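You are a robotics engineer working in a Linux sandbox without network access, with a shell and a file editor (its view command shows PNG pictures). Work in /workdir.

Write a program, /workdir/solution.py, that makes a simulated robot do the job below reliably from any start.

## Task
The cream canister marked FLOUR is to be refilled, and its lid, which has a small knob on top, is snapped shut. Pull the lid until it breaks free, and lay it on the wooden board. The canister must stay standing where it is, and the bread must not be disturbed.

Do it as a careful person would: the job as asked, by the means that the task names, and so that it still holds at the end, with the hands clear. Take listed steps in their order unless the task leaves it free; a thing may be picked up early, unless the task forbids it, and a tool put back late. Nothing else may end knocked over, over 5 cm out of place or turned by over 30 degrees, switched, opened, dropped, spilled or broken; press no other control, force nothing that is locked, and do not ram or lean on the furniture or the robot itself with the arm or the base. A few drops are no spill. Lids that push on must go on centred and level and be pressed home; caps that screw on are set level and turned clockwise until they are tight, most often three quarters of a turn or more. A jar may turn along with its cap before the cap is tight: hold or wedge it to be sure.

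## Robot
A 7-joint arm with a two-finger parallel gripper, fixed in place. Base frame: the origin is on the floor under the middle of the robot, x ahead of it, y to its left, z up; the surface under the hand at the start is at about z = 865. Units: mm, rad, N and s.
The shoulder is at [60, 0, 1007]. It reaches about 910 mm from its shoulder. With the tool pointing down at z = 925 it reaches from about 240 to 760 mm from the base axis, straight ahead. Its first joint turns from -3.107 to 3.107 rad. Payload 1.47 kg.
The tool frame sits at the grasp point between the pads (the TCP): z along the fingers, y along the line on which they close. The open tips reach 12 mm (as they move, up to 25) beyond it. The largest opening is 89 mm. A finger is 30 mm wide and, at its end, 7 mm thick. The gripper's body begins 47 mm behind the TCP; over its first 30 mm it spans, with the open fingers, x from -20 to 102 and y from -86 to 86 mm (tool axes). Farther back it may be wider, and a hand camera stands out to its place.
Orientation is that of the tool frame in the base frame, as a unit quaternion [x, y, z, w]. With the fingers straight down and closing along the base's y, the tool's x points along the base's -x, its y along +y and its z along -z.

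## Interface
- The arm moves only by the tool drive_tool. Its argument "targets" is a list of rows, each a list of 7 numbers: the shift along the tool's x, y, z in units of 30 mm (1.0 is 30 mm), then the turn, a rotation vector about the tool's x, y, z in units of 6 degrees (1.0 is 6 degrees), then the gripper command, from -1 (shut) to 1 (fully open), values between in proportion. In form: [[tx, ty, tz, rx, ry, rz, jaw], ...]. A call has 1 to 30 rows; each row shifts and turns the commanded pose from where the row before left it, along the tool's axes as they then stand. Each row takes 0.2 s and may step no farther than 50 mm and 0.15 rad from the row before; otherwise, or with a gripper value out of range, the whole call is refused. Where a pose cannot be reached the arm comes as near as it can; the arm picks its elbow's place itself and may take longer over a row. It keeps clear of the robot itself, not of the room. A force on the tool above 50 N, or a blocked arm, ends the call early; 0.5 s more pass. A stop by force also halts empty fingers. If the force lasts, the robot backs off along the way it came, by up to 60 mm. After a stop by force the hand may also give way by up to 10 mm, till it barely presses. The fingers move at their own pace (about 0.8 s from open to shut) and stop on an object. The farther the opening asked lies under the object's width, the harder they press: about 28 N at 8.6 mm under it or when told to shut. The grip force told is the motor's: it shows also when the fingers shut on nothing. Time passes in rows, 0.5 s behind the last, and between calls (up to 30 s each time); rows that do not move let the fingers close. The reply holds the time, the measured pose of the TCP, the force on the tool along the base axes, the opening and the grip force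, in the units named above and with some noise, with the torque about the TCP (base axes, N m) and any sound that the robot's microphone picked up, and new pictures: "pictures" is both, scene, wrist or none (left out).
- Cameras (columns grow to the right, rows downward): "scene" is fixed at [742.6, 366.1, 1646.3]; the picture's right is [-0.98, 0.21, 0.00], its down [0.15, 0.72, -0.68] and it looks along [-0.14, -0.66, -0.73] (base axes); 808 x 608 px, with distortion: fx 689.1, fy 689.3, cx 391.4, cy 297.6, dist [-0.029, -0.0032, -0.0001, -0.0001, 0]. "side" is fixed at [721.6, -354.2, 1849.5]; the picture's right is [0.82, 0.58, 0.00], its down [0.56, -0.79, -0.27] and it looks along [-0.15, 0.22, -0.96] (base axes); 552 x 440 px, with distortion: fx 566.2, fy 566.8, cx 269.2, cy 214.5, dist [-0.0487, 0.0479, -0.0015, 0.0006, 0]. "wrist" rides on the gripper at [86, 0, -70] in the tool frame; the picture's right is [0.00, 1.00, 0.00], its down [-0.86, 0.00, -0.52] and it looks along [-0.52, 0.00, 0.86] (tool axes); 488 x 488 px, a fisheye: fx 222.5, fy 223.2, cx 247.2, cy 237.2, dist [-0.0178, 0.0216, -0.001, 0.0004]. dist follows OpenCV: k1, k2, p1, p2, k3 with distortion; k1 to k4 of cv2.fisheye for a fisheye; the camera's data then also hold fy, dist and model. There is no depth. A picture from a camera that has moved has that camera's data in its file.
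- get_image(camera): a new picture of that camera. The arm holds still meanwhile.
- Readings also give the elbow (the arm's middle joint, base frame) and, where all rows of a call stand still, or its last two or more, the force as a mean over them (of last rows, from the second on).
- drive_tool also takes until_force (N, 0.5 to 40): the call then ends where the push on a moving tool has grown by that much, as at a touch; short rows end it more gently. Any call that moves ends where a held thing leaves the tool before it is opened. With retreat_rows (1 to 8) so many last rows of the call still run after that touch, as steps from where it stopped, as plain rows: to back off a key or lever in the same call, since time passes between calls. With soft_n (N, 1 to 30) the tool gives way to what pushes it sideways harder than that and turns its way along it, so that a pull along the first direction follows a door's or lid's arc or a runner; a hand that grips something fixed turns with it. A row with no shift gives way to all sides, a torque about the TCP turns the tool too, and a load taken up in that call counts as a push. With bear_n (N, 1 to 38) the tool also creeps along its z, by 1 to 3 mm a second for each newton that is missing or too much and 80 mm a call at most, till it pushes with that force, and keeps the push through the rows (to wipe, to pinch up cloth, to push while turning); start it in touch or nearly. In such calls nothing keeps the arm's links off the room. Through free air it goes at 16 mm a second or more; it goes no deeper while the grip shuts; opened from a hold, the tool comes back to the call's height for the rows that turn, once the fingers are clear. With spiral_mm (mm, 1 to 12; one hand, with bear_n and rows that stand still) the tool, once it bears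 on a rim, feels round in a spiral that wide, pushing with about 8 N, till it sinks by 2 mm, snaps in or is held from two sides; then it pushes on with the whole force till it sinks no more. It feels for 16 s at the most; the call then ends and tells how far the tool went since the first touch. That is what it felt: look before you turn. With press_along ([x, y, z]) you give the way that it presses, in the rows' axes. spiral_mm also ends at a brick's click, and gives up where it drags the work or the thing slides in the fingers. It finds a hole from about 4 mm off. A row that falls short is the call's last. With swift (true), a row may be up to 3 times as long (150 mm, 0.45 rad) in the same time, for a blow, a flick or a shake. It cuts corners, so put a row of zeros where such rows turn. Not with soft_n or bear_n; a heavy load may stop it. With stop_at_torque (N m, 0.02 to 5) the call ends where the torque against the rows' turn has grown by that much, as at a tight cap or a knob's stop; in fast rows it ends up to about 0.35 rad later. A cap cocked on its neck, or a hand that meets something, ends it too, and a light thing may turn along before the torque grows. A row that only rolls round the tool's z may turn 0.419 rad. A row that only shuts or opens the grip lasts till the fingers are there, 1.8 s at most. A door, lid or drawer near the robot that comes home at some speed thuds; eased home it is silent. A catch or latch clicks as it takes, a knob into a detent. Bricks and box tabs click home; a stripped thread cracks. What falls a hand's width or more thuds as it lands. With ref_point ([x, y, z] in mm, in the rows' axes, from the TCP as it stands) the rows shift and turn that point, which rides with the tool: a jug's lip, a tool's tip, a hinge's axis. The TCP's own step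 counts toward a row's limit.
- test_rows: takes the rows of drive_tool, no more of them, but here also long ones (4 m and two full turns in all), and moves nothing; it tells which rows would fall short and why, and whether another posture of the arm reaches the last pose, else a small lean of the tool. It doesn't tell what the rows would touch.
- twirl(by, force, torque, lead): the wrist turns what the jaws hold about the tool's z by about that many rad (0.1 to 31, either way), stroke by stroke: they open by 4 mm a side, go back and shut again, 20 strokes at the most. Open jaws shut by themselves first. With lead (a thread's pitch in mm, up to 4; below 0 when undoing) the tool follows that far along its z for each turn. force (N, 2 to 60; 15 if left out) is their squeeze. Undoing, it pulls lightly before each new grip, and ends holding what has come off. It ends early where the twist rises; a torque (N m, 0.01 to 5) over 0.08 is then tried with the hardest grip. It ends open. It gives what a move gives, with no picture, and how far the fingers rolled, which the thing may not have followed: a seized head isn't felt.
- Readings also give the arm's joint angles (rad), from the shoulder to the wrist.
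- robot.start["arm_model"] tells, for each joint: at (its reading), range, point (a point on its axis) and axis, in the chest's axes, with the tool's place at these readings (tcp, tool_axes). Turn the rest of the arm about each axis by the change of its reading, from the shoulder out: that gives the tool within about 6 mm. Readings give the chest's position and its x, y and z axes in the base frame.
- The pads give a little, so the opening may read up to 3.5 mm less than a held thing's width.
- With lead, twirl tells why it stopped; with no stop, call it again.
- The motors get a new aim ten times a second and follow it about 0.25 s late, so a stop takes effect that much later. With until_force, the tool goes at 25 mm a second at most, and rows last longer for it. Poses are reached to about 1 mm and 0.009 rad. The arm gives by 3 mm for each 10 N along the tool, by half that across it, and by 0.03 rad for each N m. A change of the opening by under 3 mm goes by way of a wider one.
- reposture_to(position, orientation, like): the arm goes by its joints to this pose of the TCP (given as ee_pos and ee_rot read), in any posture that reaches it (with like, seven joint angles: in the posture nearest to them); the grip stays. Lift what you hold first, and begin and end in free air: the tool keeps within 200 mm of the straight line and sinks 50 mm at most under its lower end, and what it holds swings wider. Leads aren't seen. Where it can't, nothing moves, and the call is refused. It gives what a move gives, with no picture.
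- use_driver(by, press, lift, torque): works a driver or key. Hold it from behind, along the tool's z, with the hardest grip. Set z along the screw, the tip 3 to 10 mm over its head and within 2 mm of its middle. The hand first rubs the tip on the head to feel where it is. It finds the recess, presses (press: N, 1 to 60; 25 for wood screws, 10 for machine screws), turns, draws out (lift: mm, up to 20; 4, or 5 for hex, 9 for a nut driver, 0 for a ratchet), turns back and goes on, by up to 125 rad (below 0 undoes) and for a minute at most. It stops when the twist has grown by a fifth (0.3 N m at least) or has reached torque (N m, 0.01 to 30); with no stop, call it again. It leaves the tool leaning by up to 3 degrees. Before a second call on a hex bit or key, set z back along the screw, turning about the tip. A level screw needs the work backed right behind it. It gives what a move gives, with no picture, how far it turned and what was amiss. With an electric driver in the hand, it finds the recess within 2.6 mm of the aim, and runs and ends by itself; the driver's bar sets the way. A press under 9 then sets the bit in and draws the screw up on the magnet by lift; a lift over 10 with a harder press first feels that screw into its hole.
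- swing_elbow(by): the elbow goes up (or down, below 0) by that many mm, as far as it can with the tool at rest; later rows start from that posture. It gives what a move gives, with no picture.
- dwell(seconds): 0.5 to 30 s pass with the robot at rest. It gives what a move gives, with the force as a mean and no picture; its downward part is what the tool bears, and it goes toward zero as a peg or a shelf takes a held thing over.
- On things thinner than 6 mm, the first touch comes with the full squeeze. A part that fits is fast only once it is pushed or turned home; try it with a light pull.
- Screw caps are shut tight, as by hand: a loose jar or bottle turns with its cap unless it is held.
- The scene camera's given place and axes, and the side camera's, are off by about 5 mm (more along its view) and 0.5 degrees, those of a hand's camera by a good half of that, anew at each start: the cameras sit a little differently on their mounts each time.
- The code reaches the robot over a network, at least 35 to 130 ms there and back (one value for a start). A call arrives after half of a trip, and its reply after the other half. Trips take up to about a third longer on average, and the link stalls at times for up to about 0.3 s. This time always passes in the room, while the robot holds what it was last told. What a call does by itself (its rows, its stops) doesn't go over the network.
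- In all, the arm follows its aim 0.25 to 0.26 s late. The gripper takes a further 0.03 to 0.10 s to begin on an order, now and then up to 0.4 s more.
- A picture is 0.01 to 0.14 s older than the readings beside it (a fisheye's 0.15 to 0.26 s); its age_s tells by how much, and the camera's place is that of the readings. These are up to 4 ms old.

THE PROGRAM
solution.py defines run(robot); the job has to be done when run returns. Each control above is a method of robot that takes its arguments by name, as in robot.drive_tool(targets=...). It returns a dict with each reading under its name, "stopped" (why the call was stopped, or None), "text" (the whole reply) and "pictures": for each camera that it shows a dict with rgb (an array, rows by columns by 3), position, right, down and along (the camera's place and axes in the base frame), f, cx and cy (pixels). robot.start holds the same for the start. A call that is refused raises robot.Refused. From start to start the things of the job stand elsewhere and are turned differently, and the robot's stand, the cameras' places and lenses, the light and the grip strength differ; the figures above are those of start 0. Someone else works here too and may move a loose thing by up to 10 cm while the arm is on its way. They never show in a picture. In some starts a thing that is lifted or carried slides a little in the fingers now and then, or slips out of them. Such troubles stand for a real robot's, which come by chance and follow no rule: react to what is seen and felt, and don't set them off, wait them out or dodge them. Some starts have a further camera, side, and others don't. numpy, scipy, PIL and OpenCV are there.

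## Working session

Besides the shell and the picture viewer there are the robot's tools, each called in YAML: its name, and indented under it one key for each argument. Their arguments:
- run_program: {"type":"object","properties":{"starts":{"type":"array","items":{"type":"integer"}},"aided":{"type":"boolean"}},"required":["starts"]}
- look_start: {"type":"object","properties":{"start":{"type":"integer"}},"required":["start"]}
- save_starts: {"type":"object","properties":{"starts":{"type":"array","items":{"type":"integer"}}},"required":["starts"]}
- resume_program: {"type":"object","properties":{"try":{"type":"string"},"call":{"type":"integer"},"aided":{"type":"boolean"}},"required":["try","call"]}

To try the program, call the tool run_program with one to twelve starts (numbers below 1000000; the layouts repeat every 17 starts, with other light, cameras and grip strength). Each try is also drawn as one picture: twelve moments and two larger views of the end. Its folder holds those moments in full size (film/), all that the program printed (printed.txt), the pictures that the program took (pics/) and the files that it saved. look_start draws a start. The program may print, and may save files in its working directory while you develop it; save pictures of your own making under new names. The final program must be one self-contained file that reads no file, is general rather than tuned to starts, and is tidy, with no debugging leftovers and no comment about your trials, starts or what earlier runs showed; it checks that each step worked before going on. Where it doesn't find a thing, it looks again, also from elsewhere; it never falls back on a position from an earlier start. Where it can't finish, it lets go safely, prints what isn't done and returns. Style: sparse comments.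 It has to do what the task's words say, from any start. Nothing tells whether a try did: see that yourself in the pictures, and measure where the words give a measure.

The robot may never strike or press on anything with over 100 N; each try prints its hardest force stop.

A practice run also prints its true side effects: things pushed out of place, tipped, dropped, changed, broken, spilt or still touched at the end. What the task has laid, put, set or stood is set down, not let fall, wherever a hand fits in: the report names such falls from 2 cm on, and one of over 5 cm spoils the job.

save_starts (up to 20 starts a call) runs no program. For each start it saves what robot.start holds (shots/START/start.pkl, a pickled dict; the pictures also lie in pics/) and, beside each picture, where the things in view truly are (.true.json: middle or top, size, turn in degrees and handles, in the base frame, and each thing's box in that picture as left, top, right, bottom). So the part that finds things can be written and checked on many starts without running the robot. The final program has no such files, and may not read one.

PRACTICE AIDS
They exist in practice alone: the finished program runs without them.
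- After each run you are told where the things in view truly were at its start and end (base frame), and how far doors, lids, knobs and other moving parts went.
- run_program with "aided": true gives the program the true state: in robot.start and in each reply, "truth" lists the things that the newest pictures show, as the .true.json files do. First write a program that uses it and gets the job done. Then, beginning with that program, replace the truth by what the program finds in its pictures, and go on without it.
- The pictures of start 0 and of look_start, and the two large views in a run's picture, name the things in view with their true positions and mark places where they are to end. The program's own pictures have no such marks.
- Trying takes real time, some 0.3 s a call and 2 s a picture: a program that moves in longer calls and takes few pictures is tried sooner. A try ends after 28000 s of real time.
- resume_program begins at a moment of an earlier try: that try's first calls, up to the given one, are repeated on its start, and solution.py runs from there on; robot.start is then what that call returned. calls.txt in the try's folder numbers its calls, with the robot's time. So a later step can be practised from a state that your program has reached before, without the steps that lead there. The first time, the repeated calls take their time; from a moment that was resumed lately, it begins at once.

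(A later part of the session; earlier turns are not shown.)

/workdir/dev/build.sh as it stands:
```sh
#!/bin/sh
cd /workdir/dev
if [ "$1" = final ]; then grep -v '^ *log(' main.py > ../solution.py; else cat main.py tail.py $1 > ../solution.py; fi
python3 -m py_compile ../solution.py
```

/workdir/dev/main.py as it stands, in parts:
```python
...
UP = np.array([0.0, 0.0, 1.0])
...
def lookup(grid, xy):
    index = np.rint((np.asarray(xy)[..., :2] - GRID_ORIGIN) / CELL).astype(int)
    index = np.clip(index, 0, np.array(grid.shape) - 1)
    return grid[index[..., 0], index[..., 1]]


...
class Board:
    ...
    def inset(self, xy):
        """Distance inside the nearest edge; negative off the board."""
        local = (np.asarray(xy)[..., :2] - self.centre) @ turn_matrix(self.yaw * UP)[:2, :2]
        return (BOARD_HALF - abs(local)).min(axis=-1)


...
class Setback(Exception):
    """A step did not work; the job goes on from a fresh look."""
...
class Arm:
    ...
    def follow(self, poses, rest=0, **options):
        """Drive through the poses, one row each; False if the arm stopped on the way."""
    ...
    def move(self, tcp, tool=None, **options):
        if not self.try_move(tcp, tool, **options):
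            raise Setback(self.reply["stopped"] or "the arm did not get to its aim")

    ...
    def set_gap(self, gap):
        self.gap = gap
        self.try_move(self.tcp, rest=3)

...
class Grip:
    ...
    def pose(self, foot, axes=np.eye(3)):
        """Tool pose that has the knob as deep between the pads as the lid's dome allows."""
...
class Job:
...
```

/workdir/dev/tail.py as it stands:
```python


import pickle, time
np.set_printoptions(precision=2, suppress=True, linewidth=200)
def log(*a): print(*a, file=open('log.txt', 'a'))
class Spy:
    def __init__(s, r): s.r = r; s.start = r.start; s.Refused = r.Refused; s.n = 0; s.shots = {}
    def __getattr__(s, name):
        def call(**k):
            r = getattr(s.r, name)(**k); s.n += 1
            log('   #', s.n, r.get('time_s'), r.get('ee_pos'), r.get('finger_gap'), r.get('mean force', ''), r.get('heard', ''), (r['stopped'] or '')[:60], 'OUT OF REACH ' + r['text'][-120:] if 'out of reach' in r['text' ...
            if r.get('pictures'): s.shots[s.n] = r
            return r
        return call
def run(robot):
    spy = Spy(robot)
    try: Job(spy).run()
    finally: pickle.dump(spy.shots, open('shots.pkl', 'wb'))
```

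run_program:
  starts: [4,17,10,11,12,13,14,15,16,18,22]

```text
start 4: the program ran to its end; ended at 77 s after 37 calls; force stops 0; side effects: none; picture: runs/012_start4/film.png
truly, at the start (base frame, mm): canister middle [684.0, -231.0, 932.0], turned -104.0 degrees; board top [776.0, 4.0, 887.0], turned -12.0 degrees
truly, at the end (base frame, mm): canister middle [684.0, -231.0, 932.0], turned -104.0 degrees; board top [776.0, 4.0, 887.0], turned -12.0 degrees; bread roll middle [833.0, -16.0, 910.0]; lid middle [919.0, 50.0, 909.0], turned -80.0 degrees; table light switch middle [1042.0, 0.0, 1199.0], turned to 8.0 degrees (shut -8.0, open 8.0); wooden board middle [776.0, 4.0, 876.0], turned -12.0 degrees; slice of bread middle [690.0, 38.0, 894.0]; toaster lever middle [801.0, 300.0, 991.0], slid to -0.0 (shut 0.0, open 76.0); toaster middle [832.0, 300.0, 960.0], turned -90.0 degrees; toaster browning dial middle [692.0, 270.0, 903.0], turned to 100.0 degrees (shut 0.0, open 250.0); toaster cord middle [999.0, 396.0, 893.0]; toaster plug middle [1050.0, 430.0, 1020.0], turned -90.0 degrees
truly, parts that move: table light switch turns from -8 (shut) to 8 (open) degrees: 8 at the start, 8 to 8 on the way, 8 at the end; toaster lever slides from 0 (shut) to 76 (open) mm: -0 at the start, -0 to -0 on the way, -0 at the end; toaster browning dial turns from 0 (shut) to 250 (open) degrees: 100 at the start, 100 to 100 on the way, 100 at the end
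Done: the lid lies on the board, clear of the bread.

start 17: the program ran to its end; ended at 75 s after 36 calls; force stops 0; side effects: none; picture: runs/012_start17/film.png
truly, at the start (base frame, mm): canister middle [565.0, -348.0, 932.0], turned 58.0 degrees; board top [766.0, -77.0, 887.0], turned -7.0 degrees; lid middle [565.0, -348.0, 1008.0], turned 58.0 degrees
truly, at the end (base frame, mm): canister middle [565.0, -348.0, 932.0], turned 58.0 degrees; board top [766.0, -77.0, 887.0], turned -7.0 degrees; bread roll middle [825.0, -93.0, 910.0]; lid middle [906.0, -21.0, 909.0], turned 92.0 degrees; wooden board middle [766.0, -77.0, 876.0], turned -7.0 degrees; toaster lever middle [801.0, 200.0, 991.0], slid to -0.0 (shut 0.0, open 76.0); table light switch middle [1042.0, -100.0, 1199.0], turned to 8.0 degrees (shut -8.0, open 8.0); slice of bread middle [677.0, -49.0, 894.0]; toaster middle [832.0, 200.0, 960.0], turned -90.0 degrees; toaster browning dial middle [692.0, 170.0, 903.0], turned to 100.0 degrees (shut 0.0, open 250.0); toaster cancel button middle [695.0, 230.0, 903.0], slid to -0.0 (shut 0.0, open 2.0); dial middle [850.0, 345.0, 913.0], turned to 0.0 degrees (shut 0.0, open 355.0); toaster cord middle [999.0, 295.0, 893.0]; toaster plug middle [1050.0, 330.0, 1020.0], turned -90.0 degrees
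truly, parts that move: toaster lever slides from 0 (shut) to 76 (open) mm: -0 at the start, -0 to -0 on the way, -0 at the end; toaster browning dial turns from 0 (shut) to 250 (open) degrees: 100 at the start, 100 to 100 on the way, 100 at the end; table light switch turns from -8 (shut) to 8 (open) degrees: 8 at the start, 8 to 8 on the way, 8 at the end; toaster cancel button slides from 0 (shut) to 2 (open) mm: -0 at the start, -0 to -0 on the way, -0 at the end; dial turns from 0 (shut) to 355 (open) degrees: 0 at the start, 0 to 0 on the way, 0 at the end
Done: the lid lies on the board, clear of the bread.

start 10: the program ran to its end; ended at 64 s after 34 calls; force stops 0; side effects: none; picture: runs/012_start10/film.png
truly, at the start (base frame, mm): canister middle [679.0, -275.0, 932.0], turned -97.0 degrees; board top [727.0, -19.0, 887.0], turned 177.0 degrees; lid middle [679.0, -275.0, 1008.0], turned -97.0 degrees
truly, at the end (base frame, mm): canister middle [679.0, -275.0, 932.0], turned -97.0 degrees; board top [727.0, -19.0, 887.0], turned 177.0 degrees; lid middle [596.0, -88.0, 909.0], turned -83.0 degrees; bread roll middle [667.0, -8.0, 910.0]; wooden board middle [727.0, -19.0, 876.0], turned 177.0 degrees; slice of bread middle [817.0, -40.0, 894.0]; toaster browning dial middle [692.0, 220.0, 903.0], turned to 100.0 degrees (shut 0.0, open 250.0); toaster lever middle [801.0, 250.0, 991.0], slid to -0.0 (shut 0.0, open 76.0); toaster cancel button middle [695.0, 280.0, 903.0], slid to -0.0 (shut 0.0, open 2.0)
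truly, parts that move: toaster lever slides from 0 (shut) to 76 (open) mm: -0 at the start, -0 to -0 on the way, -0 at the end; toaster browning dial turns from 0 (shut) to 250 (open) degrees: 100 at the start, 100 to 100 on the way, 100 at the end; table light switch turns from -8 (shut) to 8 (open) degrees: 8 at the start, 8 to 8 on the way, 8 at the end; toaster cancel button slides from 0 (shut) to 2 (open) mm: -0 at the start, -0 to -0 on the way, -0 at the end
Done: the lid lies on the board, clear of the bread.

start 11: the program ran to its end; ended at 66 s after 34 calls; force stops 0; side effects: none; picture: runs/012_start11/film.png
truly, at the start (base frame, mm): canister middle [767.0, -297.0, 932.0], turned -121.0 degrees; board top [788.0, -37.0, 887.0], turned 177.0 degrees; lid middle [767.0, -297.0, 1008.0], turned -121.0 degrees; bread roll middle [728.0, -26.0, 910.0]
truly, at the end (base frame, mm): canister middle [767.0, -297.0, 932.0], turned -121.0 degrees; board top [788.0, -37.0, 887.0], turned 177.0 degrees; lid middle [654.0, -105.0, 909.0], turned -108.0 degrees; bread roll middle [728.0, -26.0, 910.0]; wooden board middle [788.0, -37.0, 876.0], turned 177.0 degrees; toaster browning dial middle [692.0, 170.0, 903.0], turned to 100.0 degrees (shut 0.0, open 250.0); slice of bread middle [878.0, -58.0, 894.0]; toaster lever middle [801.0, 200.0, 991.0], slid to -0.0 (shut 0.0, open 76.0); toaster cancel button middle [695.0, 230.0, 903.0], slid to -0.0 (shut 0.0, open 2.0); toaster middle [832.0, 200.0, 960.0], turned -90.0 degrees; table light switch middle [1042.0, -100.0, 1199.0], turned to 8.0 degrees (shut -8.0, open 8.0)
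truly, parts that move: toaster lever slides from 0 (shut) to 76 (open) mm: -0 at the start, -0 to -0 on the way, -0 at the end; toaster browning dial turns from 0 (shut) to 250 (open) degrees: 100 at the start, 100 to 100 on the way, 100 at the end; table light switch turns from -8 (shut) to 8 (open) degrees: 8 at the start, 8 to 8 on the way, 8 at the end; toaster cancel button slides from 0 (shut) to 2 (open) mm: -0 at the start, -0 to -0 on the way, -0 at the end
Done: the lid lies on the board, clear of the bread.

start 12: the program ran to its end; ended at 81 s after 39 calls; force stops 0; side effects: none; picture: runs/012_start12/film.png
truly, at the start (base frame, mm): canister middle [781.0, -239.0, 932.0], turned -86.0 degrees; board top [722.0, 21.0, 887.0], turned 4.0 degrees; slice of bread middle [630.0, 30.0, 894.0]
truly, at the end (base frame, mm): canister middle [780.0, -239.0, 932.0], turned -86.0 degrees; board top [722.0, 21.0, 887.0], turned 4.0 degrees; lid middle [845.0, 107.0, 909.0], turned -62.0 degrees; bread roll middle [783.0, 17.0, 910.0]; toaster lever middle [851.0, 300.0, 991.0], slid to -0.0 (shut 0.0, open 76.0); wooden board middle [722.0, 21.0, 876.0], turned 4.0 degrees; toaster middle [882.0, 300.0, 960.0], turned -90.0 degrees; toaster browning dial middle [742.0, 270.0, 903.0], turned to 100.0 degrees (shut 0.0, open 250.0); slice of bread middle [630.0, 30.0, 894.0]; dial middle [900.0, 445.0, 913.0], turned to 0.0 degrees (shut 0.0, open 355.0); toaster cord middle [1049.0, 395.0, 893.0]; kitchen scale tare button middle [625.0, 451.0, 884.0], slid to -0.0 (shut 0.0, open 2.0)
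truly, parts that move: toaster browning dial turns from 0 (shut) to 250 (open) degrees: 100 at the start, 100 to 100 on the way, 100 at the end; toaster lever slides from 0 (shut) to 76 (open) mm: -0 at the start, -0 to -0 on the way, -0 at the end; toaster cancel button slides from 0 (shut) to 2 (open) mm: -0 at the start, -0 to -0 on the way, -0 at the end; kitchen scale tare button slides from 0 (shut) to 2 (open) mm: -0 at the start, -0 to -0 on the way, -0 at the end; dial turns from 0 (shut) to 355 (open) degrees: 0 at the start, 0 to 0 on the way, 0 at the end
Done: the lid lies on the board, clear of the bread.

start 13: the program ran to its end; ended at 65 s after 34 calls; force stops 0; side effects: none; picture: runs/012_start13/film.png
truly, at the start (base frame, mm): canister middle [706.0, -416.0, 932.0], turned -146.0 degrees; board top [775.0, -104.0, 887.0], turned -117.0 degrees
truly, at the end (base frame, mm): canister middle [706.0, -416.0, 932.0], turned -146.0 degrees; board top [775.0, -104.0, 887.0], turned -117.0 degrees; lid middle [778.0, -251.0, 909.0], turned -130.0 degrees; bread roll middle [740.0, -154.0, 910.0]; wooden board middle [775.0, -104.0, 876.0], turned -117.0 degrees; slice of bread middle [831.0, -30.0, 894.0]; table light switch middle [1042.0, -50.0, 1199.0], turned to 8.0 degrees (shut -8.0, open 8.0)
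truly, parts that move: table light switch turns from -8 (shut) to 8 (open) degrees: 8 at the start, 8 to 8 on the way, 8 at the end; toaster lever slides from 0 (shut) to 76 (open) mm: -0 at the start, -0 to -0 on the way, -0 at the end; toaster browning dial turns from 0 (shut) to 250 (open) degrees: 100 at the start, 100 to 100 on the way, 100 at the end
Done: the lid lies on the board, clear of the bread.

start 14: the program ran to its end; ended at 70 s after 34 calls; force stops 0; side effects: none; picture: runs/012_start14/film.png
truly, at the start (base frame, mm): canister middle [731.0, -334.0, 932.0], turned -100.0 degrees; board top [631.0, -81.0, 887.0], turned 7.0 degrees; slice of bread middle [538.0, -77.0, 894.0]; wooden board middle [631.0, -81.0, 876.0], turned 7.0 degrees; bread roll middle [692.0, -81.0, 910.0]
truly, at the end (base frame, mm): canister middle [731.0, -334.0, 932.0], turned -100.0 degrees; board top [631.0, -81.0, 887.0], turned 7.0 degrees; lid middle [754.0, 10.0, 909.0], turned -73.0 degrees; bread roll middle [692.0, -81.0, 910.0]; toaster lever middle [801.0, 200.0, 991.0], slid to -0.0 (shut 0.0, open 76.0); toaster browning dial middle [692.0, 170.0, 903.0], turned to 100.0 degrees (shut 0.0, open 250.0); wooden board middle [631.0, -81.0, 876.0], turned 7.0 degrees; toaster middle [832.0, 200.0, 960.0], turned -90.0 degrees; slice of bread middle [538.0, -77.0, 894.0]; toaster cancel button middle [695.0, 230.0, 903.0], slid to -0.0 (shut 0.0, open 2.0); table light switch middle [1042.0, -100.0, 1199.0], turned to 8.0 degrees (shut -8.0, open 8.0); kitchen scale tare button middle [575.0, 351.0, 884.0], slid to -0.0 (shut 0.0, open 2.0)
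truly, parts that move: toaster browning dial turns from 0 (shut) to 250 (open) degrees: 100 at the start, 100 to 100 on the way, 100 at the end; toaster lever slides from 0 (shut) to 76 (open) mm: -0 at the start, -0 to -0 on the way, -0 at the end; toaster cancel button slides from 0 (shut) to 2 (open) mm: -0 at the start, -0 to -0 on the way, -0 at the end; table light switch turns from -8 (shut) to 8 (open) degrees: 8 at the start, 8 to 8 on the way, 8 at the end; kitchen scale tare button slides from 0 (shut) to 2 (open) mm: -0 at the start, -0 to -0 on the way, -0 at the end
Done: the lid lies on the board, clear of the bread.

start 15: the program ran to its end; ended at 77 s after 37 calls; force stops 0; side effects: none; picture: runs/012_start15/film.png
truly, at the start (base frame, mm): canister middle [617.0, -171.0, 932.0], turned -174.0 degrees; board top [735.0, 70.0, 887.0], turned -2.0 degrees; lid middle [617.0, -171.0, 1008.0], turned -174.0 degrees; slice of bread middle [644.0, 90.0, 894.0]
truly, at the end (base frame, mm): canister middle [617.0, -171.0, 932.0], turned -174.0 degrees; board top [735.0, 70.0, 887.0], turned -2.0 degrees; toaster lever middle [801.0, 300.0, 991.0], slid to -0.0 (shut 0.0, open 76.0); lid middle [866.0, 142.0, 909.0], turned -149.0 degrees; bread roll middle [795.0, 60.0, 910.0]; toaster middle [832.0, 300.0, 960.0], turned -90.0 degrees; wooden board middle [735.0, 70.0, 876.0], turned -2.0 degrees; toaster browning dial middle [692.0, 270.0, 903.0], turned to 100.0 degrees (shut 0.0, open 250.0); slice of bread middle [644.0, 90.0, 894.0]; toaster cord middle [999.0, 396.0, 893.0]; toaster plug middle [1050.0, 430.0, 1020.0], turned -90.0 degrees
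truly, parts that move: toaster lever slides from 0 (shut) to 76 (open) mm: -0 at the start, -0 to -0 on the way, -0 at the end; toaster browning dial turns from 0 (shut) to 250 (open) degrees: 100 at the start, 100 to 100 on the way, 100 at the end; toaster cancel button slides from 0 (shut) to 2 (open) mm: -0 at the start, -0 to -0 on the way, -0 at the end; kitchen scale tare button slides from 0 (shut) to 2 (open) mm: -0 at the start, -0 to -0 on the way, -0 at the end
Done: the lid lies on the board, clear of the bread.

start 16: the program ran to its end; ended at 74 s after 38 calls; force stops 0; side effects: none; picture: runs/012_start16/film.png
truly, at the start (base frame, mm): canister middle [686.0, -258.0, 932.0], turned 178.0 degrees; board top [735.0, -30.0, 887.0], turned -2.0 degrees
truly, at the end (base frame, mm): canister middle [686.0, -258.0, 932.0], turned 178.0 degrees; board top [735.0, -30.0, 887.0], turned -2.0 degrees; toaster lever middle [801.0, 200.0, 991.0], slid to -0.0 (shut 0.0, open 76.0); lid middle [870.0, 37.0, 909.0], turned -142.0 degrees; bread roll middle [795.0, -40.0, 910.0]; toaster middle [832.0, 200.0, 960.0], turned -90.0 degrees; wooden board middle [735.0, -30.0, 876.0], turned -2.0 degrees; toaster browning dial middle [692.0, 170.0, 903.0], turned to 100.0 degrees (shut 0.0, open 250.0); slice of bread middle [644.0, -11.0, 894.0]; dial middle [850.0, 345.0, 913.0], turned to 0.0 degrees (shut 0.0, open 355.0); kitchen timer middle [850.0, 345.0, 882.0], turned -70.0 degrees; toaster plug middle [1050.0, 330.0, 1020.0], turned -90.0 degrees; toaster cord middle [999.0, 295.0, 893.0]; kitchen scale tare button middle [575.0, 351.0, 884.0], slid to -0.0 (shut 0.0, open 2.0)
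truly, parts that move: toaster lever slides from 0 (shut) to 76 (open) mm: -0 at the start, -0 to -0 on the way, -0 at the end; toaster browning dial turns from 0 (shut) to 250 (open) degrees: 100 at the start, 100 to 100 on the way, 100 at the end; dial turns from 0 (shut) to 355 (open) degrees: 0 at the start, 0 to 0 on the way, 0 at the end; kitchen scale tare button slides from 0 (shut) to 2 (open) mm: -0 at the start, -0 to -0 on the way, -0 at the end
Done: the lid lies on the board, clear of the bread.

start 18: the program ran to its end; ended at 74 s after 34 calls; force stops 0; side effects: none; picture: runs/012_start18/film.png
truly, at the start (base frame, mm): canister middle [631.0, -338.0, 932.0], turned -108.0 degrees; board top [888.0, -72.0, 887.0], turned 90.0 degrees; lid middle [631.0, -338.0, 1008.0], turned -108.0 degrees
truly, at the end (base frame, mm): canister middle [631.0, -338.0, 932.0], turned -108.0 degrees; board top [888.0, -72.0, 887.0], turned 90.0 degrees; lid middle [811.0, 61.0, 909.0], turned -71.0 degrees; bread roll middle [896.0, -12.0, 910.0]; toaster lever middle [851.0, 300.0, 991.0], slid to -0.0 (shut 0.0, open 76.0); wooden board middle [888.0, -72.0, 876.0], turned 90.0 degrees; toaster browning dial middle [742.0, 270.0, 903.0], turned to 100.0 degrees (shut 0.0, open 250.0); toaster middle [882.0, 300.0, 960.0], turned -90.0 degrees; slice of bread middle [872.0, -164.0, 894.0]
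truly, parts that move: toaster lever slides from 0 (shut) to 76 (open) mm: -0 at the start, -0 to -0 on the way, -0 at the end; toaster browning dial turns from 0 (shut) to 250 (open) degrees: 100 at the start, 100 to 100 on the way, 100 at the end; kitchen scale tare button slides from 0 (shut) to 2 (open) mm: -0 at the start, -0 to -0 on the way, -0 at the end
Done: the lid lies on the board, clear of the bread.

start 22: the program ran to its end; ended at 110 s after 56 calls; force stops 0; side effects: none; picture: runs/012_start22/film.png
truly, at the start (base frame, mm): canister middle [501.0, -342.0, 932.0], turned -101.0 degrees; board top [823.0, -106.0, 887.0], turned 93.0 degrees; lid middle [501.0, -342.0, 1008.0], turned -101.0 degrees; toaster browning dial middle [642.0, 170.0, 903.0], turned to 100.0 degrees (shut 0.0, open 250.0); toaster lever middle [751.0, 200.0, 991.0], slid to -0.0 (shut 0.0, open 76.0)
truly, at the end (base frame, mm): canister middle [501.0, -342.0, 932.0], turned -101.0 degrees; board top [823.0, -106.0, 887.0], turned 93.0 degrees; lid middle [742.0, 19.0, 909.0], turned -61.0 degrees; toaster lever middle [751.0, 200.0, 991.0], slid to -0.0 (shut 0.0, open 76.0); bread roll middle [827.0, -46.0, 910.0]; toaster middle [782.0, 200.0, 960.0], turned -90.0 degrees; toaster browning dial middle [642.0, 170.0, 903.0], turned to 100.0 degrees (shut 0.0, open 250.0); wooden board middle [823.0, -106.0, 876.0], turned 93.0 degrees; toaster cancel button middle [645.0, 230.0, 903.0], slid to -0.0 (shut 0.0, open 2.0); slice of bread middle [812.0, -198.0, 894.0]; table light switch middle [992.0, -100.0, 1199.0], turned to 8.0 degrees (shut -8.0, open 8.0); toaster cord middle [949.0, 295.0, 893.0]; kitchen scale tare button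 middle [525.0, 351.0, 884.0], slid to -0.0 (shut 0.0, open 2.0); toaster plug middle [1000.0, 330.0, 1020.0], turned -90.0 degrees
truly, parts that move: toaster browning dial turns from 0 (shut) to 250 (open) degrees: 100 at the start, 100 to 100 on the way, 100 at the end; toaster lever slides from 0 (shut) to 76 (open) mm: -0 at the start, -0 to -0 on the way, -0 at the end; table light switch turns from -8 (shut) to 8 (open) degrees: 8 at the start, 8 to 8 on the way, 8 at the end; toaster cancel button slides from 0 (shut) to 2 (open) mm: -0 at the start, -0 to -0 on the way, -0 at the end; kitchen scale tare button slides from 0 (shut) to 2 (open) mm: -0 at the start, -0 to -0 on the way, -0 at the end
Setback: the lid slipped out of the fingers
Done: the lid lies on the board, clear of the bread.
```

```bash
cd /workdir/runs; for s in 4 17 10 11 12 13 14 15 16 18 22; do echo == $s; grep -E '^(mount|grip|knob|touch|spot|match|down|canister|not seen)|thud|OUT OF' 012_start$s/log.txt | cut -c1-110 | tr '\n' '|'; echo; done; sed -n 20,50p 012_start22/log.txt | cut -c1-200
```

```text
== 4
mount [ 0.38 -1.55 -2.06]|grip [45.  0.]|knob [ 683.52 -230.29] [ 683.74 -230.45 1024.96]|touch -1.065390715864396|spot [920.   52.5 887. ] 0.0 49.525405878680345 9.86123036698838|match [1. 1. 1.] 64 69 806|match [1. 1. 1.] 60 44 0|match [1 1 1] 0 16 0|match [1 1 1] 0 16 0|down [0.58 0.95 7.6 ]|down [ 0.  0. -2.]|canister [ 684.76 -229.61] [ 684.06 -230.44]|
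== 17
mount [-1.    2.54  1.73]|grip [40.  0.]|knob [ 564.95 -347.22] [ 565.24 -347.46 1024.98]|touch -0.9593735769826708|spot [905. -20. 887.] 0.0 49.46429102732688 8.929657556272105|match [0.91 1.   1.  ] 64 83 1232|match [0.92 1.   1.  ] 64 47 270|match [1 1 1] 0 22 0|match [1 1 1] 6 21 0|down [ 0.96 -1.21  0.72]|canister [ 564.78 -348.02] [ 565.   -347.65]|
== 10
mount [-0.48  1.48 -1.51]|grip [10.  0.]|knob [ 679.38 -274.58] [ 679.94 -274.21 1025.54]|touch -1.6345778037573382|spot [595.  -87.5 887. ] 0.0 48.75306671292486 10.324928579493417|match [0.95 1.   1.  ] 64 71 1237|match [0.83 1.   1.  ] 64 61 1237|match [0.88 1.   1.  ] 58 44 319|down [ 0.93 -0.18  0.01]|canister [ 681.69 -272.93] [ 680.08 -274.42]|
== 11
mount [ 1.84 -1.9  -0.33]|grip [30.  0.]|knob [ 766.75 -296.91] [ 767.22 -297.23 1025.3 ]|touch -1.2815960542748144|spot [ 655. -105.  887.] 0.0 48.828502373146875 9.998062919328248|match [0.97 1.   1.  ] 32 59 1235|match [0.86 1.   1.  ] 64 72 1235|match [0.95 1.   1.  ] 55 86 1235|down [-0.64  0.2  -0.18]|canister [ 768.33 -297.31] [ 767.55 -297.07]|
== 12
mount None|mount [-3.09 -0.51  4.21]|grip [30.  0.]|knob [ 781.13 -238.98] [ 782.04 -239.75 1025.98]|touch -1.9645976759354653|spot [847.5 105.  887. ] 0.0 51.082950472845795 8.352753811694555|match [1. 1. 1.] 64 48 0|match [0.84 1.   1.  ] 56 49 969|match [1.   0.98 1.  ] 39 61 1247|match [0.84 0.98 1.  ] 64 61 889|match [1. 1. 1.] 10 25 0|down [0.08 1.7  6.22]|down [ 0.  0. -2.]|canister [ 783.7  -240.34] [ 782.16 -239.89]|
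== 13
mount [-0.88  2.07 -0.56]|grip [30.  0.]|knob [ 705.54 -415.94] [ 705.85 -415.89 1024.44]|touch -0.4198554368531404|spot [ 782.5 -252.5  887. ] 0.0 49.9356834896608 9.088677645612051|match [1. 1. 1.] 40 56 1229|match [1. 1. 1.] 22 46 1229|match [1. 1. 1.] 10 38 1229|down [-1.13  0.44 -0.58]|canister None [ 705.82 -416.12]|
== 14
mount [1.05 0.47 0.22]|grip [25.  0.]|knob [ 730.84 -333.7 ] [ 731.16 -334.28 1025.21]|touch -1.2134279177012104|spot [752.5  10.  887. ] 0.0 48.745486366174845 9.446607769670933|match [1. 1. 1.] 34 35 0|match [1 1 1] 0 17 0|match [1. 1. 1.] 22 30 0|down [ 0.68  0.31 -0.01]|canister [ 731.63 -333.73] [ 731.28 -334.1 ]|
== 15
mount [ 1.34 -1.24 -4.94]|grip [35.  0.]|knob [ 616.81 -170.53] [ 617.45 -170.46 1025.12]|touch -1.1555448352451094|spot [867.5 142.5 887. ] 0.0 49.81065799983014 9.736239256654272|match [1. 1. 1.] 64 76 1241|match [1. 1. 1.] 64 55 27|match [1 1 1] 0 17 0|match [1 1 1] 0 20 0|down [ 0.12 -0.48  3.26]|down [ 0.  0. -2.]|canister [ 619.19 -170.3 ] [ 617.64 -170.45]|
== 16
mount [ 3.63 -1.96 -0.08]|grip [35.  0.]|knob [ 685.87 -257.64] [ 686.3  -257.3  1025.04]|touch -0.97947488084219|spot [870.   37.5 887. ] 14.999999999999998 47.39470126249779 8.863190147201806|match [1. 1. 1.] 64 69 1249|match [1. 1. 1.] 64 49 0|match [1. 1. 1.] 0 25 0|match [1 1 1] 0 17 0|down [ 0.41 -0.51  0.16]|canister [ 686.49 -257.55] [ 686.57 -257.34]|
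== 18
mount None|mount [-2.85 -0.33  1.03]|grip [20.  0.]|knob [ 630.82 -337.48] [ 631.07 -337.53 1025.19]|touch -1.2080857539333465|spot [812.5  60.  887. ] 0.0 48.25872285362837 11.328488883557611|match [0.9 1.  1. ] 50 85 1244|match [1. 1. 1.] 27 51 1210|match [0.93 0.95 1.  ] 59 64 1244|down [-0.54  0.37  1.89]|canister [ 631.66 -338.59] [ 631.25 -337.69]|
== 22
mount [-0.15  1.15  0.85]|grip [5. 0.]|knob [ 500.51 -341.71] [ 501.26 -342.35 1024.29]|touch -0.36283372541424797|spot [740.  20. 887.] 0.0 48.498077548792295 9.567084007519085|match [1.   0.91 1.  ] 18 54 647|match [1.   0.87 1.  ] 0 38 70|canister None [ 501.18 -342.06]|grip [5. 0.]|knob [ 593.75 -154.05] [ 594.21 -154.24  904.95]|touch -2.126406440202004|spot [742.5  20.  887. ] 0.0 49.77545273000979 8.645336368617421|match [1.   0.89 1.  ] 0 38 50|match [0.9 1.  1. ] 60 38 893|down [ 1.03 -1.42  2.73]|down [ 0.  0. -2.]|canister None [ 501.18 -342.06]|
   # 14 27.3 [501.5, -343.2, 1039.1] 25.3     
   # 15 28.9 [501.6, -343.0, 1039.1] 20.2 [0.45, 0.55, 0.31]    
   # 16 32.3 [502.2, -342.5, 1047.2] 20.2 [-0.12, -0.22, -0.69] pop   
   # 17 33.9 [502.3, -344.1, 1075.5] 20.2     
   # 18 34.6 [502.6, -343.8, 1074.9] 20.2     
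spot [740.  20. 887.] 0.0 48.498077548792295 9.567084007519085
route [[502, -338, 1022], [524, -293, 1022], [548, -245, 1022], [562, -221, 984], [571, -207, 933], [593, -177, 909], [629, -136, 909], [654, -88, 909], [678, -39, 909], [705, 8, 909], [740, 20, 909]]
   # 19 37.9 [502.6, -343.8, 1075.0] 20.2 [-0.1, -0.01, -0.73]    PIC
match [1.   0.91 1.  ] 18 54 647
   # 20 42.7 [594.6, -177.8, 961.2] 20.2     
   # 21 43.7 [594.7, -177.7, 961.0] 20.2 [-0.04, -0.11, -0.55]    PIC
match [1.   0.87 1.  ] 0 38 70
   # 22 45.7 [639.1, -116.2, 961.6] 0.0   stopped in row 7: the held thing left the tool; the commande  
   # 23 47.1 [638.7, -118.5, 961.6] 0.0 [-0.08, -0.28, -0.17]    
   # 24 48.8 [638.7, -118.5, 961.6] 36.2 [0.0, -0.12, 0.06]    
   # 25 50.0 [639.3, -117.6, 986.8] 36.2     
   # 26 51.7 [639.2, -117.2, 1099.5] 36.2     
   # 27 54.3 [565.7, -136.4, 1282.8] 88.9     
   # 28 56.0 [565.3, -135.5, 1283.8] 88.9 [0.14, 0.04, 0.32]    PIC
   # 29 58.7 [725.0, -94.5, 1146.2] 88.9     
   # 30 59.6 [724.9, -93.8, 1146.1] 88.9 [0.31, -0.09, -0.24]    PIC
rough Lid(foot=array([ 595.38, -153.56,  866.12]), lean=array([ 0.01, -0.01]))
   # 31 61.6 [549.2, -140.3, 1107.6] 88.9     
   # 32 62.6 [549.7, -140.3, 1107.7] 88.9 [-0.01, -0.12, 0.01]    PIC
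canister None [ 501.18 -342.06]
scene Board(centre=array([ 824.39, -105.69]), yaw=np.float64(1.628813970239605)) [829.02 -45.71] [ 501.18 -342.06] Lid(foot=array([ 594.39, -153.84,  865.96]), lean=array([ 0.01, -0.  ]))
grip [5. 0.]
   # 33 66.1 [594.7, -156.1, 1101.5] 35.2     
   # 34 68.3 [593.5, -156.5, 944.5] 35.2     
   # 35 69.3 [593.4, -156.5, 944.7] 35.2 [0.1, 0.06, -0.11]    PIC
knob [ 593.75 -154.05] [ 594.21 -154.24  904.95]
```

View /workdir/runs/012_start15/film.png

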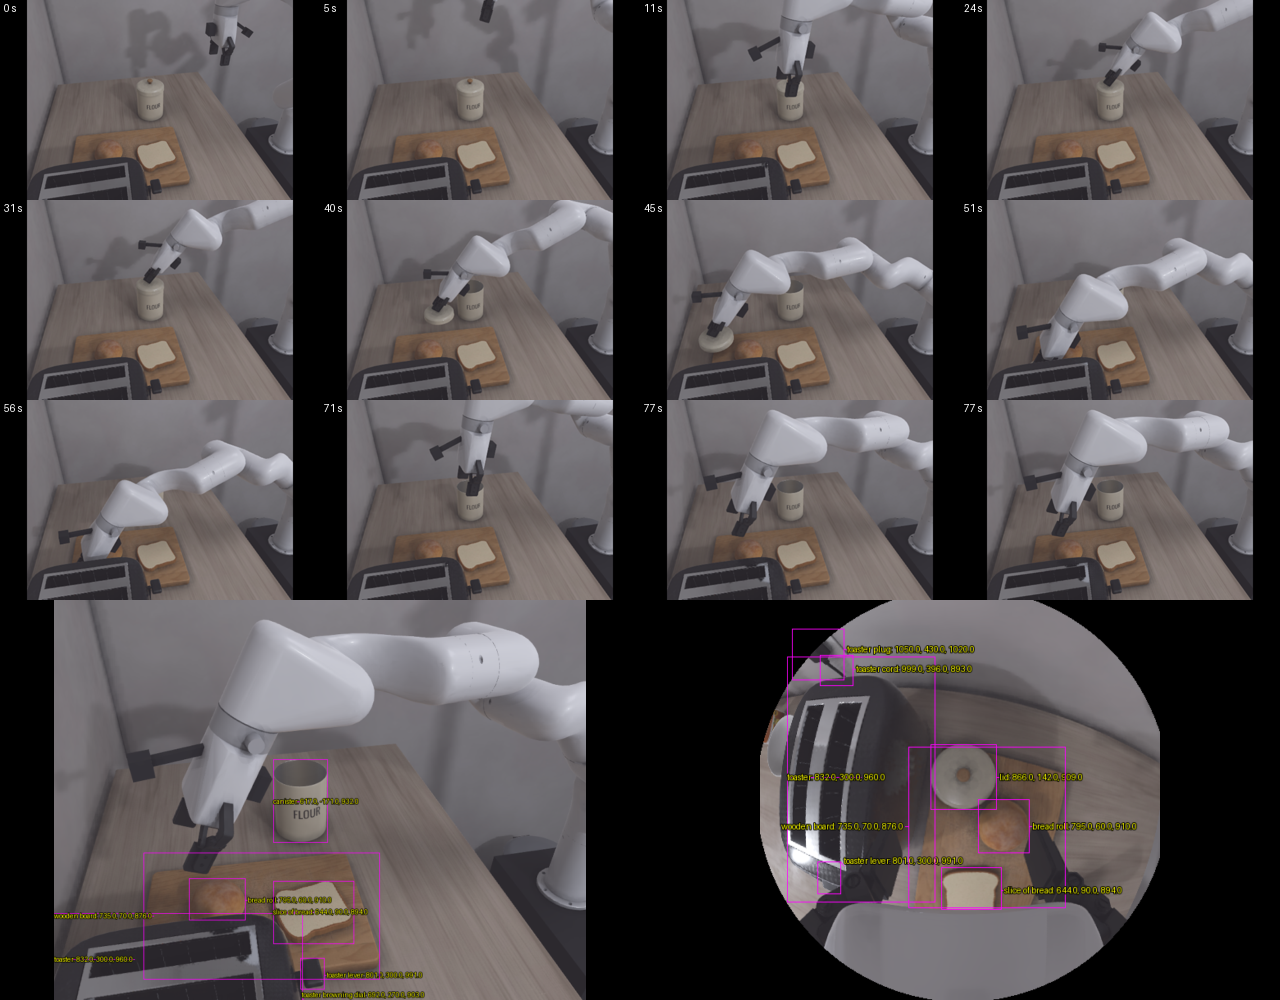

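```bash
cd /workdir/dev; cat > drop.py <<'E'

DROPS = {(565,-348): ('dist', 30), (631,-338): ('dist', 55), (618,-207): ('dist', 75), (543,-334): ('dist', 95),
         (684,-231): ('roll', 0), (617,-171): ('roll', 0), (541,-388): ('inset', -12), (501,-342): ('inset', -30), (554,-350): ('dist', 12)}
_travel = Job.travel
def travel(self, route):
    if getattr(self, 'dropped', False): return _travel(self, route)
    self.dropped = True
    kind, v = DROPS[min(DROPS, key=lambda c: np.linalg.norm(self.canister - c))]
    route = np.stack([np.interp(np.arange(0, len(route) - 1, .25), np.arange(len(route)), c) for c in route.T], -1)
    if kind == 'dist': k = np.argmax(np.linalg.norm(route[:, :2] - self.canister, axis=1) > v)
    if kind == 'roll': k = np.argmin(lookup(self.scene.bread_gap, route))
    if kind == 'inset': k = np.argmax(self.scene.board.inset(route) > v)
    self.arm.follow([self.grip.pose(f) for f in route[k % 4:k + 1:4]], rest=1)
    print('drop at', route[k])
    self.arm.set_gap(40); self.arm.move(self.arm.tcp + 3 * UP); self.arm.set_gap(0)
    raise Setback('deliberate drop')
_inspect = Job.inspect
def inspect(self, lid):
    try: lid = _inspect(self, lid); return lid
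    finally: print('lid', lid.knob, np.degrees(lid.lean), [(t['centre'], t.get('tilt'), t.get('handles')) for t in self.arm.reply.get('truth', []) if t['name'] == 'lid'])
Job.travel, Job.inspect, Job.ROUNDS = travel, inspect, 4
E
./build.sh drop.py
```

```text
(no output)
```

run_program:
  starts: [0,1,2,3,4,15,6,5,7]
  aided: true

```text
start 0: the program ran to its end; ended at 102 s after 57 calls; force stops 0; side effects: none; picture: runs/013_start0/film.png
truly, at the start (base frame, mm): canister middle [565.0, -348.0, 932.0], turned 58.0 degrees; board top [766.0, -77.0, 887.0], turned -7.0 degrees; lid middle [565.0, -348.0, 1008.0], turned 58.0 degrees; slice of bread middle [677.0, -49.0, 894.0]
truly, at the end (base frame, mm): canister middle [565.0, -348.0, 932.0], turned 58.0 degrees; board top [766.0, -77.0, 887.0], turned -7.0 degrees; bread roll middle [825.0, -93.0, 910.0]; lid middle [905.0, -21.0, 909.0], turned 68.0 degrees; wooden board middle [766.0, -77.0, 876.0], turned -7.0 degrees; toaster lever middle [801.0, 200.0, 991.0], slid to -0.0 (shut 0.0, open 76.0); slice of bread middle [677.0, -49.0, 894.0]; toaster middle [832.0, 200.0, 960.0], turned -90.0 degrees; toaster browning dial middle [692.0, 170.0, 903.0], turned to 100.0 degrees (shut 0.0, open 250.0); toaster cord middle [999.0, 295.0, 893.0]; toaster plug middle [1050.0, 330.0, 1020.0], turned -90.0 degrees
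truly, parts that move: toaster lever slides from 0 (shut) to 76 (open) mm: -0 at the start, -0 to -0 on the way, -0 at the end; toaster browning dial turns from 0 (shut) to 250 (open) degrees: 100 at the start, 100 to 100 on the way, 100 at the end
lid [ 565.16 -348.34 1025.04] [0.14 0.51] [([565.0, -348.0, 1008.0], 0, [[565.0, -348.0, 1025.0]])]
drop at [ 593.08 -335.92 1022.  ]
Setback: deliberate drop
lid [ 843.22 -275.19  906.77] [-0.02  0.41] [([844.0, -275.0, 887.0], 0, [[844.0, -275.0, 904.0]])]
lid [904.84 -20.84 927.46] [-0.15  1.28] [([905.0, -21.0, 909.0], 0, [[905.0, -21.0, 926.0]])]
Done: the lid lies on the board, clear of the bread.

start 1: the program ran to its end; ended at 117 s after 65 calls; force stops 0; side effects: none; picture: runs/013_start1/film.png
truly, at the start (base frame, mm): canister middle [631.0, -338.0, 932.0], turned -108.0 degrees; board top [888.0, -72.0, 887.0], turned 90.0 degrees
truly, at the end (base frame, mm): canister middle [631.0, -339.0, 932.0], turned -108.0 degrees; board top [888.0, -72.0, 887.0], turned 90.0 degrees; lid middle [637.0, -70.0, 888.0], turned 98.0 degrees
truly, parts that move: table light switch turns from -8 (shut) to 8 (open) degrees: 8 at the start, 8 to 8 on the way, 8 at the end; toaster lever slides from 0 (shut) to 76 (open) mm: -0 at the start, -0 to -0 on the way, -0 at the end; toaster browning dial turns from 0 (shut) to 250 (open) degrees: 100 at the start, 100 to 100 on the way, 100 at the end
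lid [ 630.38 -338.81 1024.82] [-0.15  0.05] [([631.0, -338.0, 1008.0], 0, [[631.0, -338.0, 1025.0]])]
drop at [ 630.   -280.92 1022.  ]
Setback: deliberate drop
Setback: the lid could not be found
Setback: the lid could not be found
Setback: the lid could not be found
Not done: laying the lid on the board (the lid could not be found).

start 2: the program ran to its end; ended at 117 s after 65 calls; force stops 0; side effects: none; picture: runs/013_start2/film.png
truly, at the start (base frame, mm): canister middle [618.0, -207.0, 932.0], turned -93.0 degrees; board top [815.0, 9.0, 887.0], turned -91.0 degrees; lid middle [618.0, -207.0, 1008.0], turned -93.0 degrees
truly, at the end (base frame, mm): canister middle [618.0, -207.0, 932.0], turned -93.0 degrees; board top [815.0, 9.0, 887.0], turned -91.0 degrees; lid middle [753.0, -212.0, 888.0], turned -50.0 degrees
truly, parts that move: table light switch turns from -8 (shut) to 8 (open) degrees: 8 at the start, 8 to 8 on the way, 8 at the end; toaster lever slides from 0 (shut) to 76 (open) mm: -0 at the start, -0 to -0 on the way, -0 at the end; toaster browning dial turns from 0 (shut) to 250 (open) degrees: 100 at the start, 100 to 100 on the way, 100 at the end
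lid [ 619.39 -206.74 1026.4 ] [ 0.27 -0.4 ] [([618.0, -207.0, 1008.0], 0, [[618.0, -207.0, 1025.0]])]
drop at [ 696.3 -205.  1022. ]
Setback: deliberate drop
Setback: the lid could not be found
Setback: the lid could not be found
Setback: the lid could not be found
Not done: laying the lid on the board (the lid could not be found).

start 3: the program ran to its end; ended at 111 s after 65 calls; force stops 0; side effects: none; picture: runs/013_start3/film.png
truly, at the start (base frame, mm): canister middle [543.0, -334.0, 932.0], turned 119.0 degrees; board top [820.0, -135.0, 887.0], turned 112.0 degrees; lid middle [543.0, -334.0, 1008.0], turned 119.0 degrees
truly, at the end (base frame, mm): canister middle [543.0, -334.0, 932.0], turned 119.0 degrees; board top [820.0, -135.0, 887.0], turned 112.0 degrees; lid middle [645.0, -135.0, 888.0], turned 172.0 degrees
truly, parts that move: table light switch turns from -8 (shut) to 8 (open) degrees: 8 at the start, 8 to 8 on the way, 8 at the end; toaster lever slides from 0 (shut) to 76 (open) mm: -0 at the start, -0 to -0 on the way, -0 at the end; toaster browning dial turns from 0 (shut) to 250 (open) degrees: 100 at the start, 100 to 100 on the way, 100 at the end; toaster cancel button slides from 0 (shut) to 2 (open) mm: -0 at the start, -0 to -0 on the way, -0 at the end
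lid [ 542.34 -333.78 1025.16] [-0.07 -0.17] [([543.0, -334.0, 1008.0], 0, [[543.0, -334.0, 1025.0]])]
drop at [ 587.1  -246.57 1022.  ]
Setback: deliberate drop
Setback: the lid could not be found
Setback: the lid could not be found
Setback: the lid could not be found
Not done: laying the lid on the board (the lid could not be found).

start 4: the program ran to its end; ended at 124 s after 66 calls; force stops 0; side effects: none; picture: runs/013_start4/film.png
truly, at the start (base frame, mm): canister middle [684.0, -231.0, 932.0], turned -104.0 degrees; board top [776.0, 4.0, 887.0], turned -12.0 degrees
truly, at the end (base frame, mm): canister middle [684.0, -231.0, 932.0], turned -104.0 degrees; board top [776.0, 4.0, 887.0], turned -12.0 degrees; bread roll middle [834.0, -16.0, 910.0]; table light switch middle [1042.0, 0.0, 1199.0], turned to 8.0 degrees (shut -8.0, open 8.0); lid middle [927.0, -22.0, 923.0], turned -88.0 degrees; wooden board middle [776.0, 4.0, 876.0], turned -12.0 degrees; slice of bread middle [690.0, 38.0, 894.0]; toaster lever middle [801.0, 300.0, 991.0], slid to -0.0 (shut 0.0, open 76.0); toaster middle [832.0, 300.0, 960.0], turned -90.0 degrees; toaster browning dial middle [692.0, 270.0, 903.0], turned to 100.0 degrees (shut 0.0, open 250.0)
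truly, parts that move: table light switch turns from -8 (shut) to 8 (open) degrees: 8 at the start, 8 to 8 on the way, 8 at the end; toaster lever slides from 0 (shut) to 76 (open) mm: -0 at the start, -0 to -0 on the way, -0 at the end; toaster browning dial turns from 0 (shut) to 250 (open) degrees: 100 at the start, 100 to 100 on the way, 100 at the end
lid [ 683.9  -230.4  1024.99] [-0.03 -0.05] [([684.0, -231.0, 1008.0], 0, [[684.0, -231.0, 1025.0]])]
drop at [920.   -14.55 963.  ]
Setback: deliberate drop
lid [933.2  -22.29 941.04] [ 4.76 23.98] [([927.0, -22.0, 923.0], 25, [[934.0, -24.0, 939.0]])]
Setback: the hand cannot get at the lid's knob
lid [933.15 -22.4  941.04] [ 4.97 23.93] [([927.0, -22.0, 923.0], 25, [[934.0, -24.0, 939.0]])]
Setback: the hand cannot get at the lid's knob
lid [933.71 -22.26 941.4 ] [ 4.96 24.79] [([927.0, -22.0, 923.0], 25, [[934.0, -24.0, 939.0]])]
Setback: the hand cannot get at the lid's knob
Not done: laying the lid on the board (the hand cannot get at the lid's knob).

start 15: the program ran to its end; ended at 131 s after 68 calls; force stops 0; side effects: none; picture: runs/013_start15/film.png
truly, at the start (base frame, mm): canister middle [617.0, -171.0, 932.0], turned -174.0 degrees; board top [735.0, 70.0, 887.0], turned -2.0 degrees; lid middle [617.0, -171.0, 1008.0], turned -174.0 degrees; slice of bread middle [644.0, 90.0, 894.0]
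truly, at the end (base frame, mm): canister middle [617.0, -171.0, 932.0], turned -174.0 degrees; board top [735.0, 70.0, 887.0], turned -2.0 degrees; bread roll middle [795.0, 60.0, 910.0]; lid middle [873.0, 130.0, 909.0], turned -169.0 degrees; toaster lever middle [801.0, 300.0, 991.0], slid to -0.0 (shut 0.0, open 76.0); toaster middle [832.0, 300.0, 960.0], turned -90.0 degrees; wooden board middle [735.0, 70.0, 876.0], turned -2.0 degrees; slice of bread middle [644.0, 90.0, 894.0]; toaster browning dial middle [692.0, 270.0, 903.0], turned to 100.0 degrees (shut 0.0, open 250.0); toaster plug middle [1050.0, 430.0, 1020.0], turned -90.0 degrees; toaster cord middle [999.0, 396.0, 893.0]
truly, parts that move: toaster lever slides from 0 (shut) to 76 (open) mm: -0 at the start, -0 to -0 on the way, -0 at the end; toaster browning dial turns from 0 (shut) to 250 (open) degrees: 100 at the start, 100 to 100 on the way, 100 at the end; toaster cancel button slides from 0 (shut) to 2 (open) mm: -0 at the start, -0 to -0 on the way, -0 at the end
lid [ 617.65 -170.39 1025.18] [-0.36 -0.18] [([617.0, -171.0, 1008.0], 0, [[617.0, -171.0, 1025.0]])]
drop at [880.    61.51 963.  ]
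Setback: deliberate drop
lid [901.06  55.74 932.9 ] [-0.35 11.81] [([898.0, 55.0, 913.0], 12, [[902.0, 55.0, 930.0]])]
Setback: the hand cannot get at the lid's knob
lid [901.01  55.22 932.72] [ 0.79 11.08] [([898.0, 55.0, 913.0], 12, [[902.0, 55.0, 930.0]])]
lid [873.16 131.1  929.23] [-0.44  0.25] [([873.0, 130.0, 909.0], 0, [[873.0, 130.0, 926.0]])]
Done: the lid lies on the board, clear of the bread.

start 6: the program ran to its end; ended at 109 s after 55 calls; force stops 0; side effects: none; picture: runs/013_start6/film.png
truly, at the start (base frame, mm): canister middle [541.0, -388.0, 932.0], turned -99.0 degrees; board top [800.0, -146.0, 887.0], turned -96.0 degrees
truly, at the end (base frame, mm): canister middle [541.0, -388.0, 932.0], turned -99.0 degrees; board top [800.0, -146.0, 887.0], turned -96.0 degrees; bread roll middle [785.0, -205.0, 910.0]; lid middle [862.0, -281.0, 909.0], turned -80.0 degrees; wooden board middle [800.0, -146.0, 876.0], turned -96.0 degrees; slice of bread middle [826.0, -57.0, 894.0]
truly, parts that move: toaster lever slides from 0 (shut) to 76 (open) mm: -0 at the start, -0 to -0 on the way, -0 at the end; toaster browning dial turns from 0 (shut) to 250 (open) degrees: 100 at the start, 100 to 100 on the way, 100 at the end
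lid [ 540.98 -388.59 1025.27] [ 0.18 -0.08] [([541.0, -388.0, 1008.0], 0, [[541.0, -388.0, 1025.0]])]
drop at [ 811.41 -338.44  909.  ]
Setback: deliberate drop
lid [ 806.92 -372.31  918.58] [13.93 -1.9 ] [([807.0, -368.0, 899.0], 14, [[806.0, -372.0, 916.0]])]
lid [ 862.53 -280.11  928.12] [ 0.59 -0.38] [([862.0, -281.0, 909.0], 0, [[862.0, -281.0, 926.0]])]
Done: the lid lies on the board, clear of the bread.

start 5: the program ran to its end; ended at 106 s after 56 calls; force stops 0; side effects: none; picture: runs/013_start5/film.png
truly, at the start (base frame, mm): canister middle [501.0, -342.0, 932.0], turned -101.0 degrees; board top [823.0, -106.0, 887.0], turned 93.0 degrees; lid middle [501.0, -342.0, 1008.0], turned -101.0 degrees
truly, at the end (base frame, mm): canister middle [501.0, -342.0, 932.0], turned -101.0 degrees; board top [823.0, -106.0, 887.0], turned 93.0 degrees; lid middle [740.0, 20.0, 909.0], turned -64.0 degrees; toaster lever middle [751.0, 200.0, 991.0], slid to -0.0 (shut 0.0, open 76.0); bread roll middle [827.0, -46.0, 910.0]; toaster middle [782.0, 200.0, 960.0], turned -90.0 degrees; toaster browning dial middle [642.0, 170.0, 903.0], turned to 100.0 degrees (shut 0.0, open 250.0); wooden board middle [823.0, -106.0, 876.0], turned 93.0 degrees; toaster cancel button middle [645.0, 230.0, 903.0], slid to -0.0 (shut 0.0, open 2.0); slice of bread middle [812.0, -198.0, 894.0]; table light switch middle [992.0, -100.0, 1199.0], turned to 8.0 degrees (shut -8.0, open 8.0); kitchen scale tare button middle [525.0, 351.0, 884.0], slid to -0.0 (shut 0.0, open 2.0); toaster cord middle [949.0, 295.0, 893.0]; toaster plug middle [1000.0, 330.0, 1020.0], turned -90.0 degrees; kitchen scale middle [615.0, 400.0, 874.0], turned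 -94.0 degrees
truly, parts that move: table light switch turns from -8 (shut) to 8 (open) degrees: 8 at the start, 8 to 8 on the way, 8 at the end; toaster lever slides from 0 (shut) to 76 (open) mm: -0 at the start, -0 to -0 on the way, -0 at the end; toaster browning dial turns from 0 (shut) to 250 (open) degrees: 100 at the start, 100 to 100 on the way, 100 at the end; kitchen scale tare button slides from 0 (shut) to 2 (open) mm: -0 at the start, -0 to -0 on the way, -0 at the end; toaster cancel button slides from 0 (shut) to 2 (open) mm: -0 at the start, -0 to -0 on the way, -0 at the end
lid [ 501.3  -342.32 1024.98] [ 0.23 -0.2 ] [([501.0, -342.0, 1008.0], 0, [[501.0, -342.0, 1025.0]])]
drop at [667.41 -60.18 909.  ]
Setback: deliberate drop
lid [650.6  -61.53 918.13] [  1.18 -13.59] [([654.0, -62.0, 899.0], 14, [[650.0, -62.0, 916.0]])]
lid [741.19  19.66 927.02] [0.35 0.11] [([740.0, 20.0, 909.0], 0, [[740.0, 20.0, 926.0]])]
Done: the lid lies on the board, clear of the bread.

start 7: the program ran to its end; ended at 105 s after 59 calls; force stops 0; side effects: none; picture: runs/013_start7/film.png
truly, at the start (base frame, mm): canister middle [554.0, -350.0, 932.0], turned 38.0 degrees; board top [665.0, -20.0, 887.0], turned 65.0 degrees; lid middle [554.0, -350.0, 1008.0], turned 38.0 degrees; slice of bread middle [611.0, -96.0, 894.0]
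truly, at the end (base frame, mm): canister middle [554.0, -350.0, 932.0], turned 38.0 degrees; board top [665.0, -20.0, 887.0], turned 65.0 degrees; lid middle [652.0, 131.0, 909.0], turned 84.0 degrees; bread roll middle [698.0, 31.0, 910.0]; toaster browning dial middle [642.0, 270.0, 903.0], turned to 100.0 degrees (shut 0.0, open 250.0); toaster lever middle [751.0, 300.0, 991.0], slid to -0.0 (shut 0.0, open 76.0); wooden board middle [665.0, -20.0, 876.0], turned 65.0 degrees; toaster middle [782.0, 300.0, 960.0], turned -90.0 degrees; slice of bread middle [611.0, -96.0, 894.0]; kitchen scale tare button middle [525.0, 451.0, 884.0], slid to -0.0 (shut 0.0, open 2.0); table light switch middle [992.0, 0.0, 1199.0], turned to 8.0 degrees (shut -8.0, open 8.0); kitchen scale middle [615.0, 500.0, 874.0], turned -94.0 degrees
truly, parts that move: toaster browning dial turns from 0 (shut) to 250 (open) degrees: 100 at the start, 100 to 100 on the way, 100 at the end; toaster lever slides from 0 (shut) to 76 (open) mm: -0 at the start, -0 to -0 on the way, -0 at the end; table light switch turns from -8 (shut) to 8 (open) degrees: 8 at the start, 8 to 8 on the way, 8 at the end; kitchen scale tare button slides from 0 (shut) to 2 (open) mm: -0 at the start, -0 to -0 on the way, -0 at the end
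lid [ 554.48 -349.82 1025.47] [-0.28 -0.03] [([554.0, -350.0, 1008.0], 0, [[554.0, -350.0, 1025.0]])]
drop at [ 548.75 -337.63 1022.  ]
Setback: deliberate drop
lid [ 544.86 -327.11 1033.39] [-13.76  -6.16] [([546.0, -331.0, 1017.0], 16, [[544.0, -327.0, 1033.0]])]
lid [653.25 131.66 927.89] [0.24 0.04] [([652.0, 131.0, 909.0], 0, [[652.0, 131.0, 926.0]])]
Done: the lid lies on the board, clear of the bread.
```

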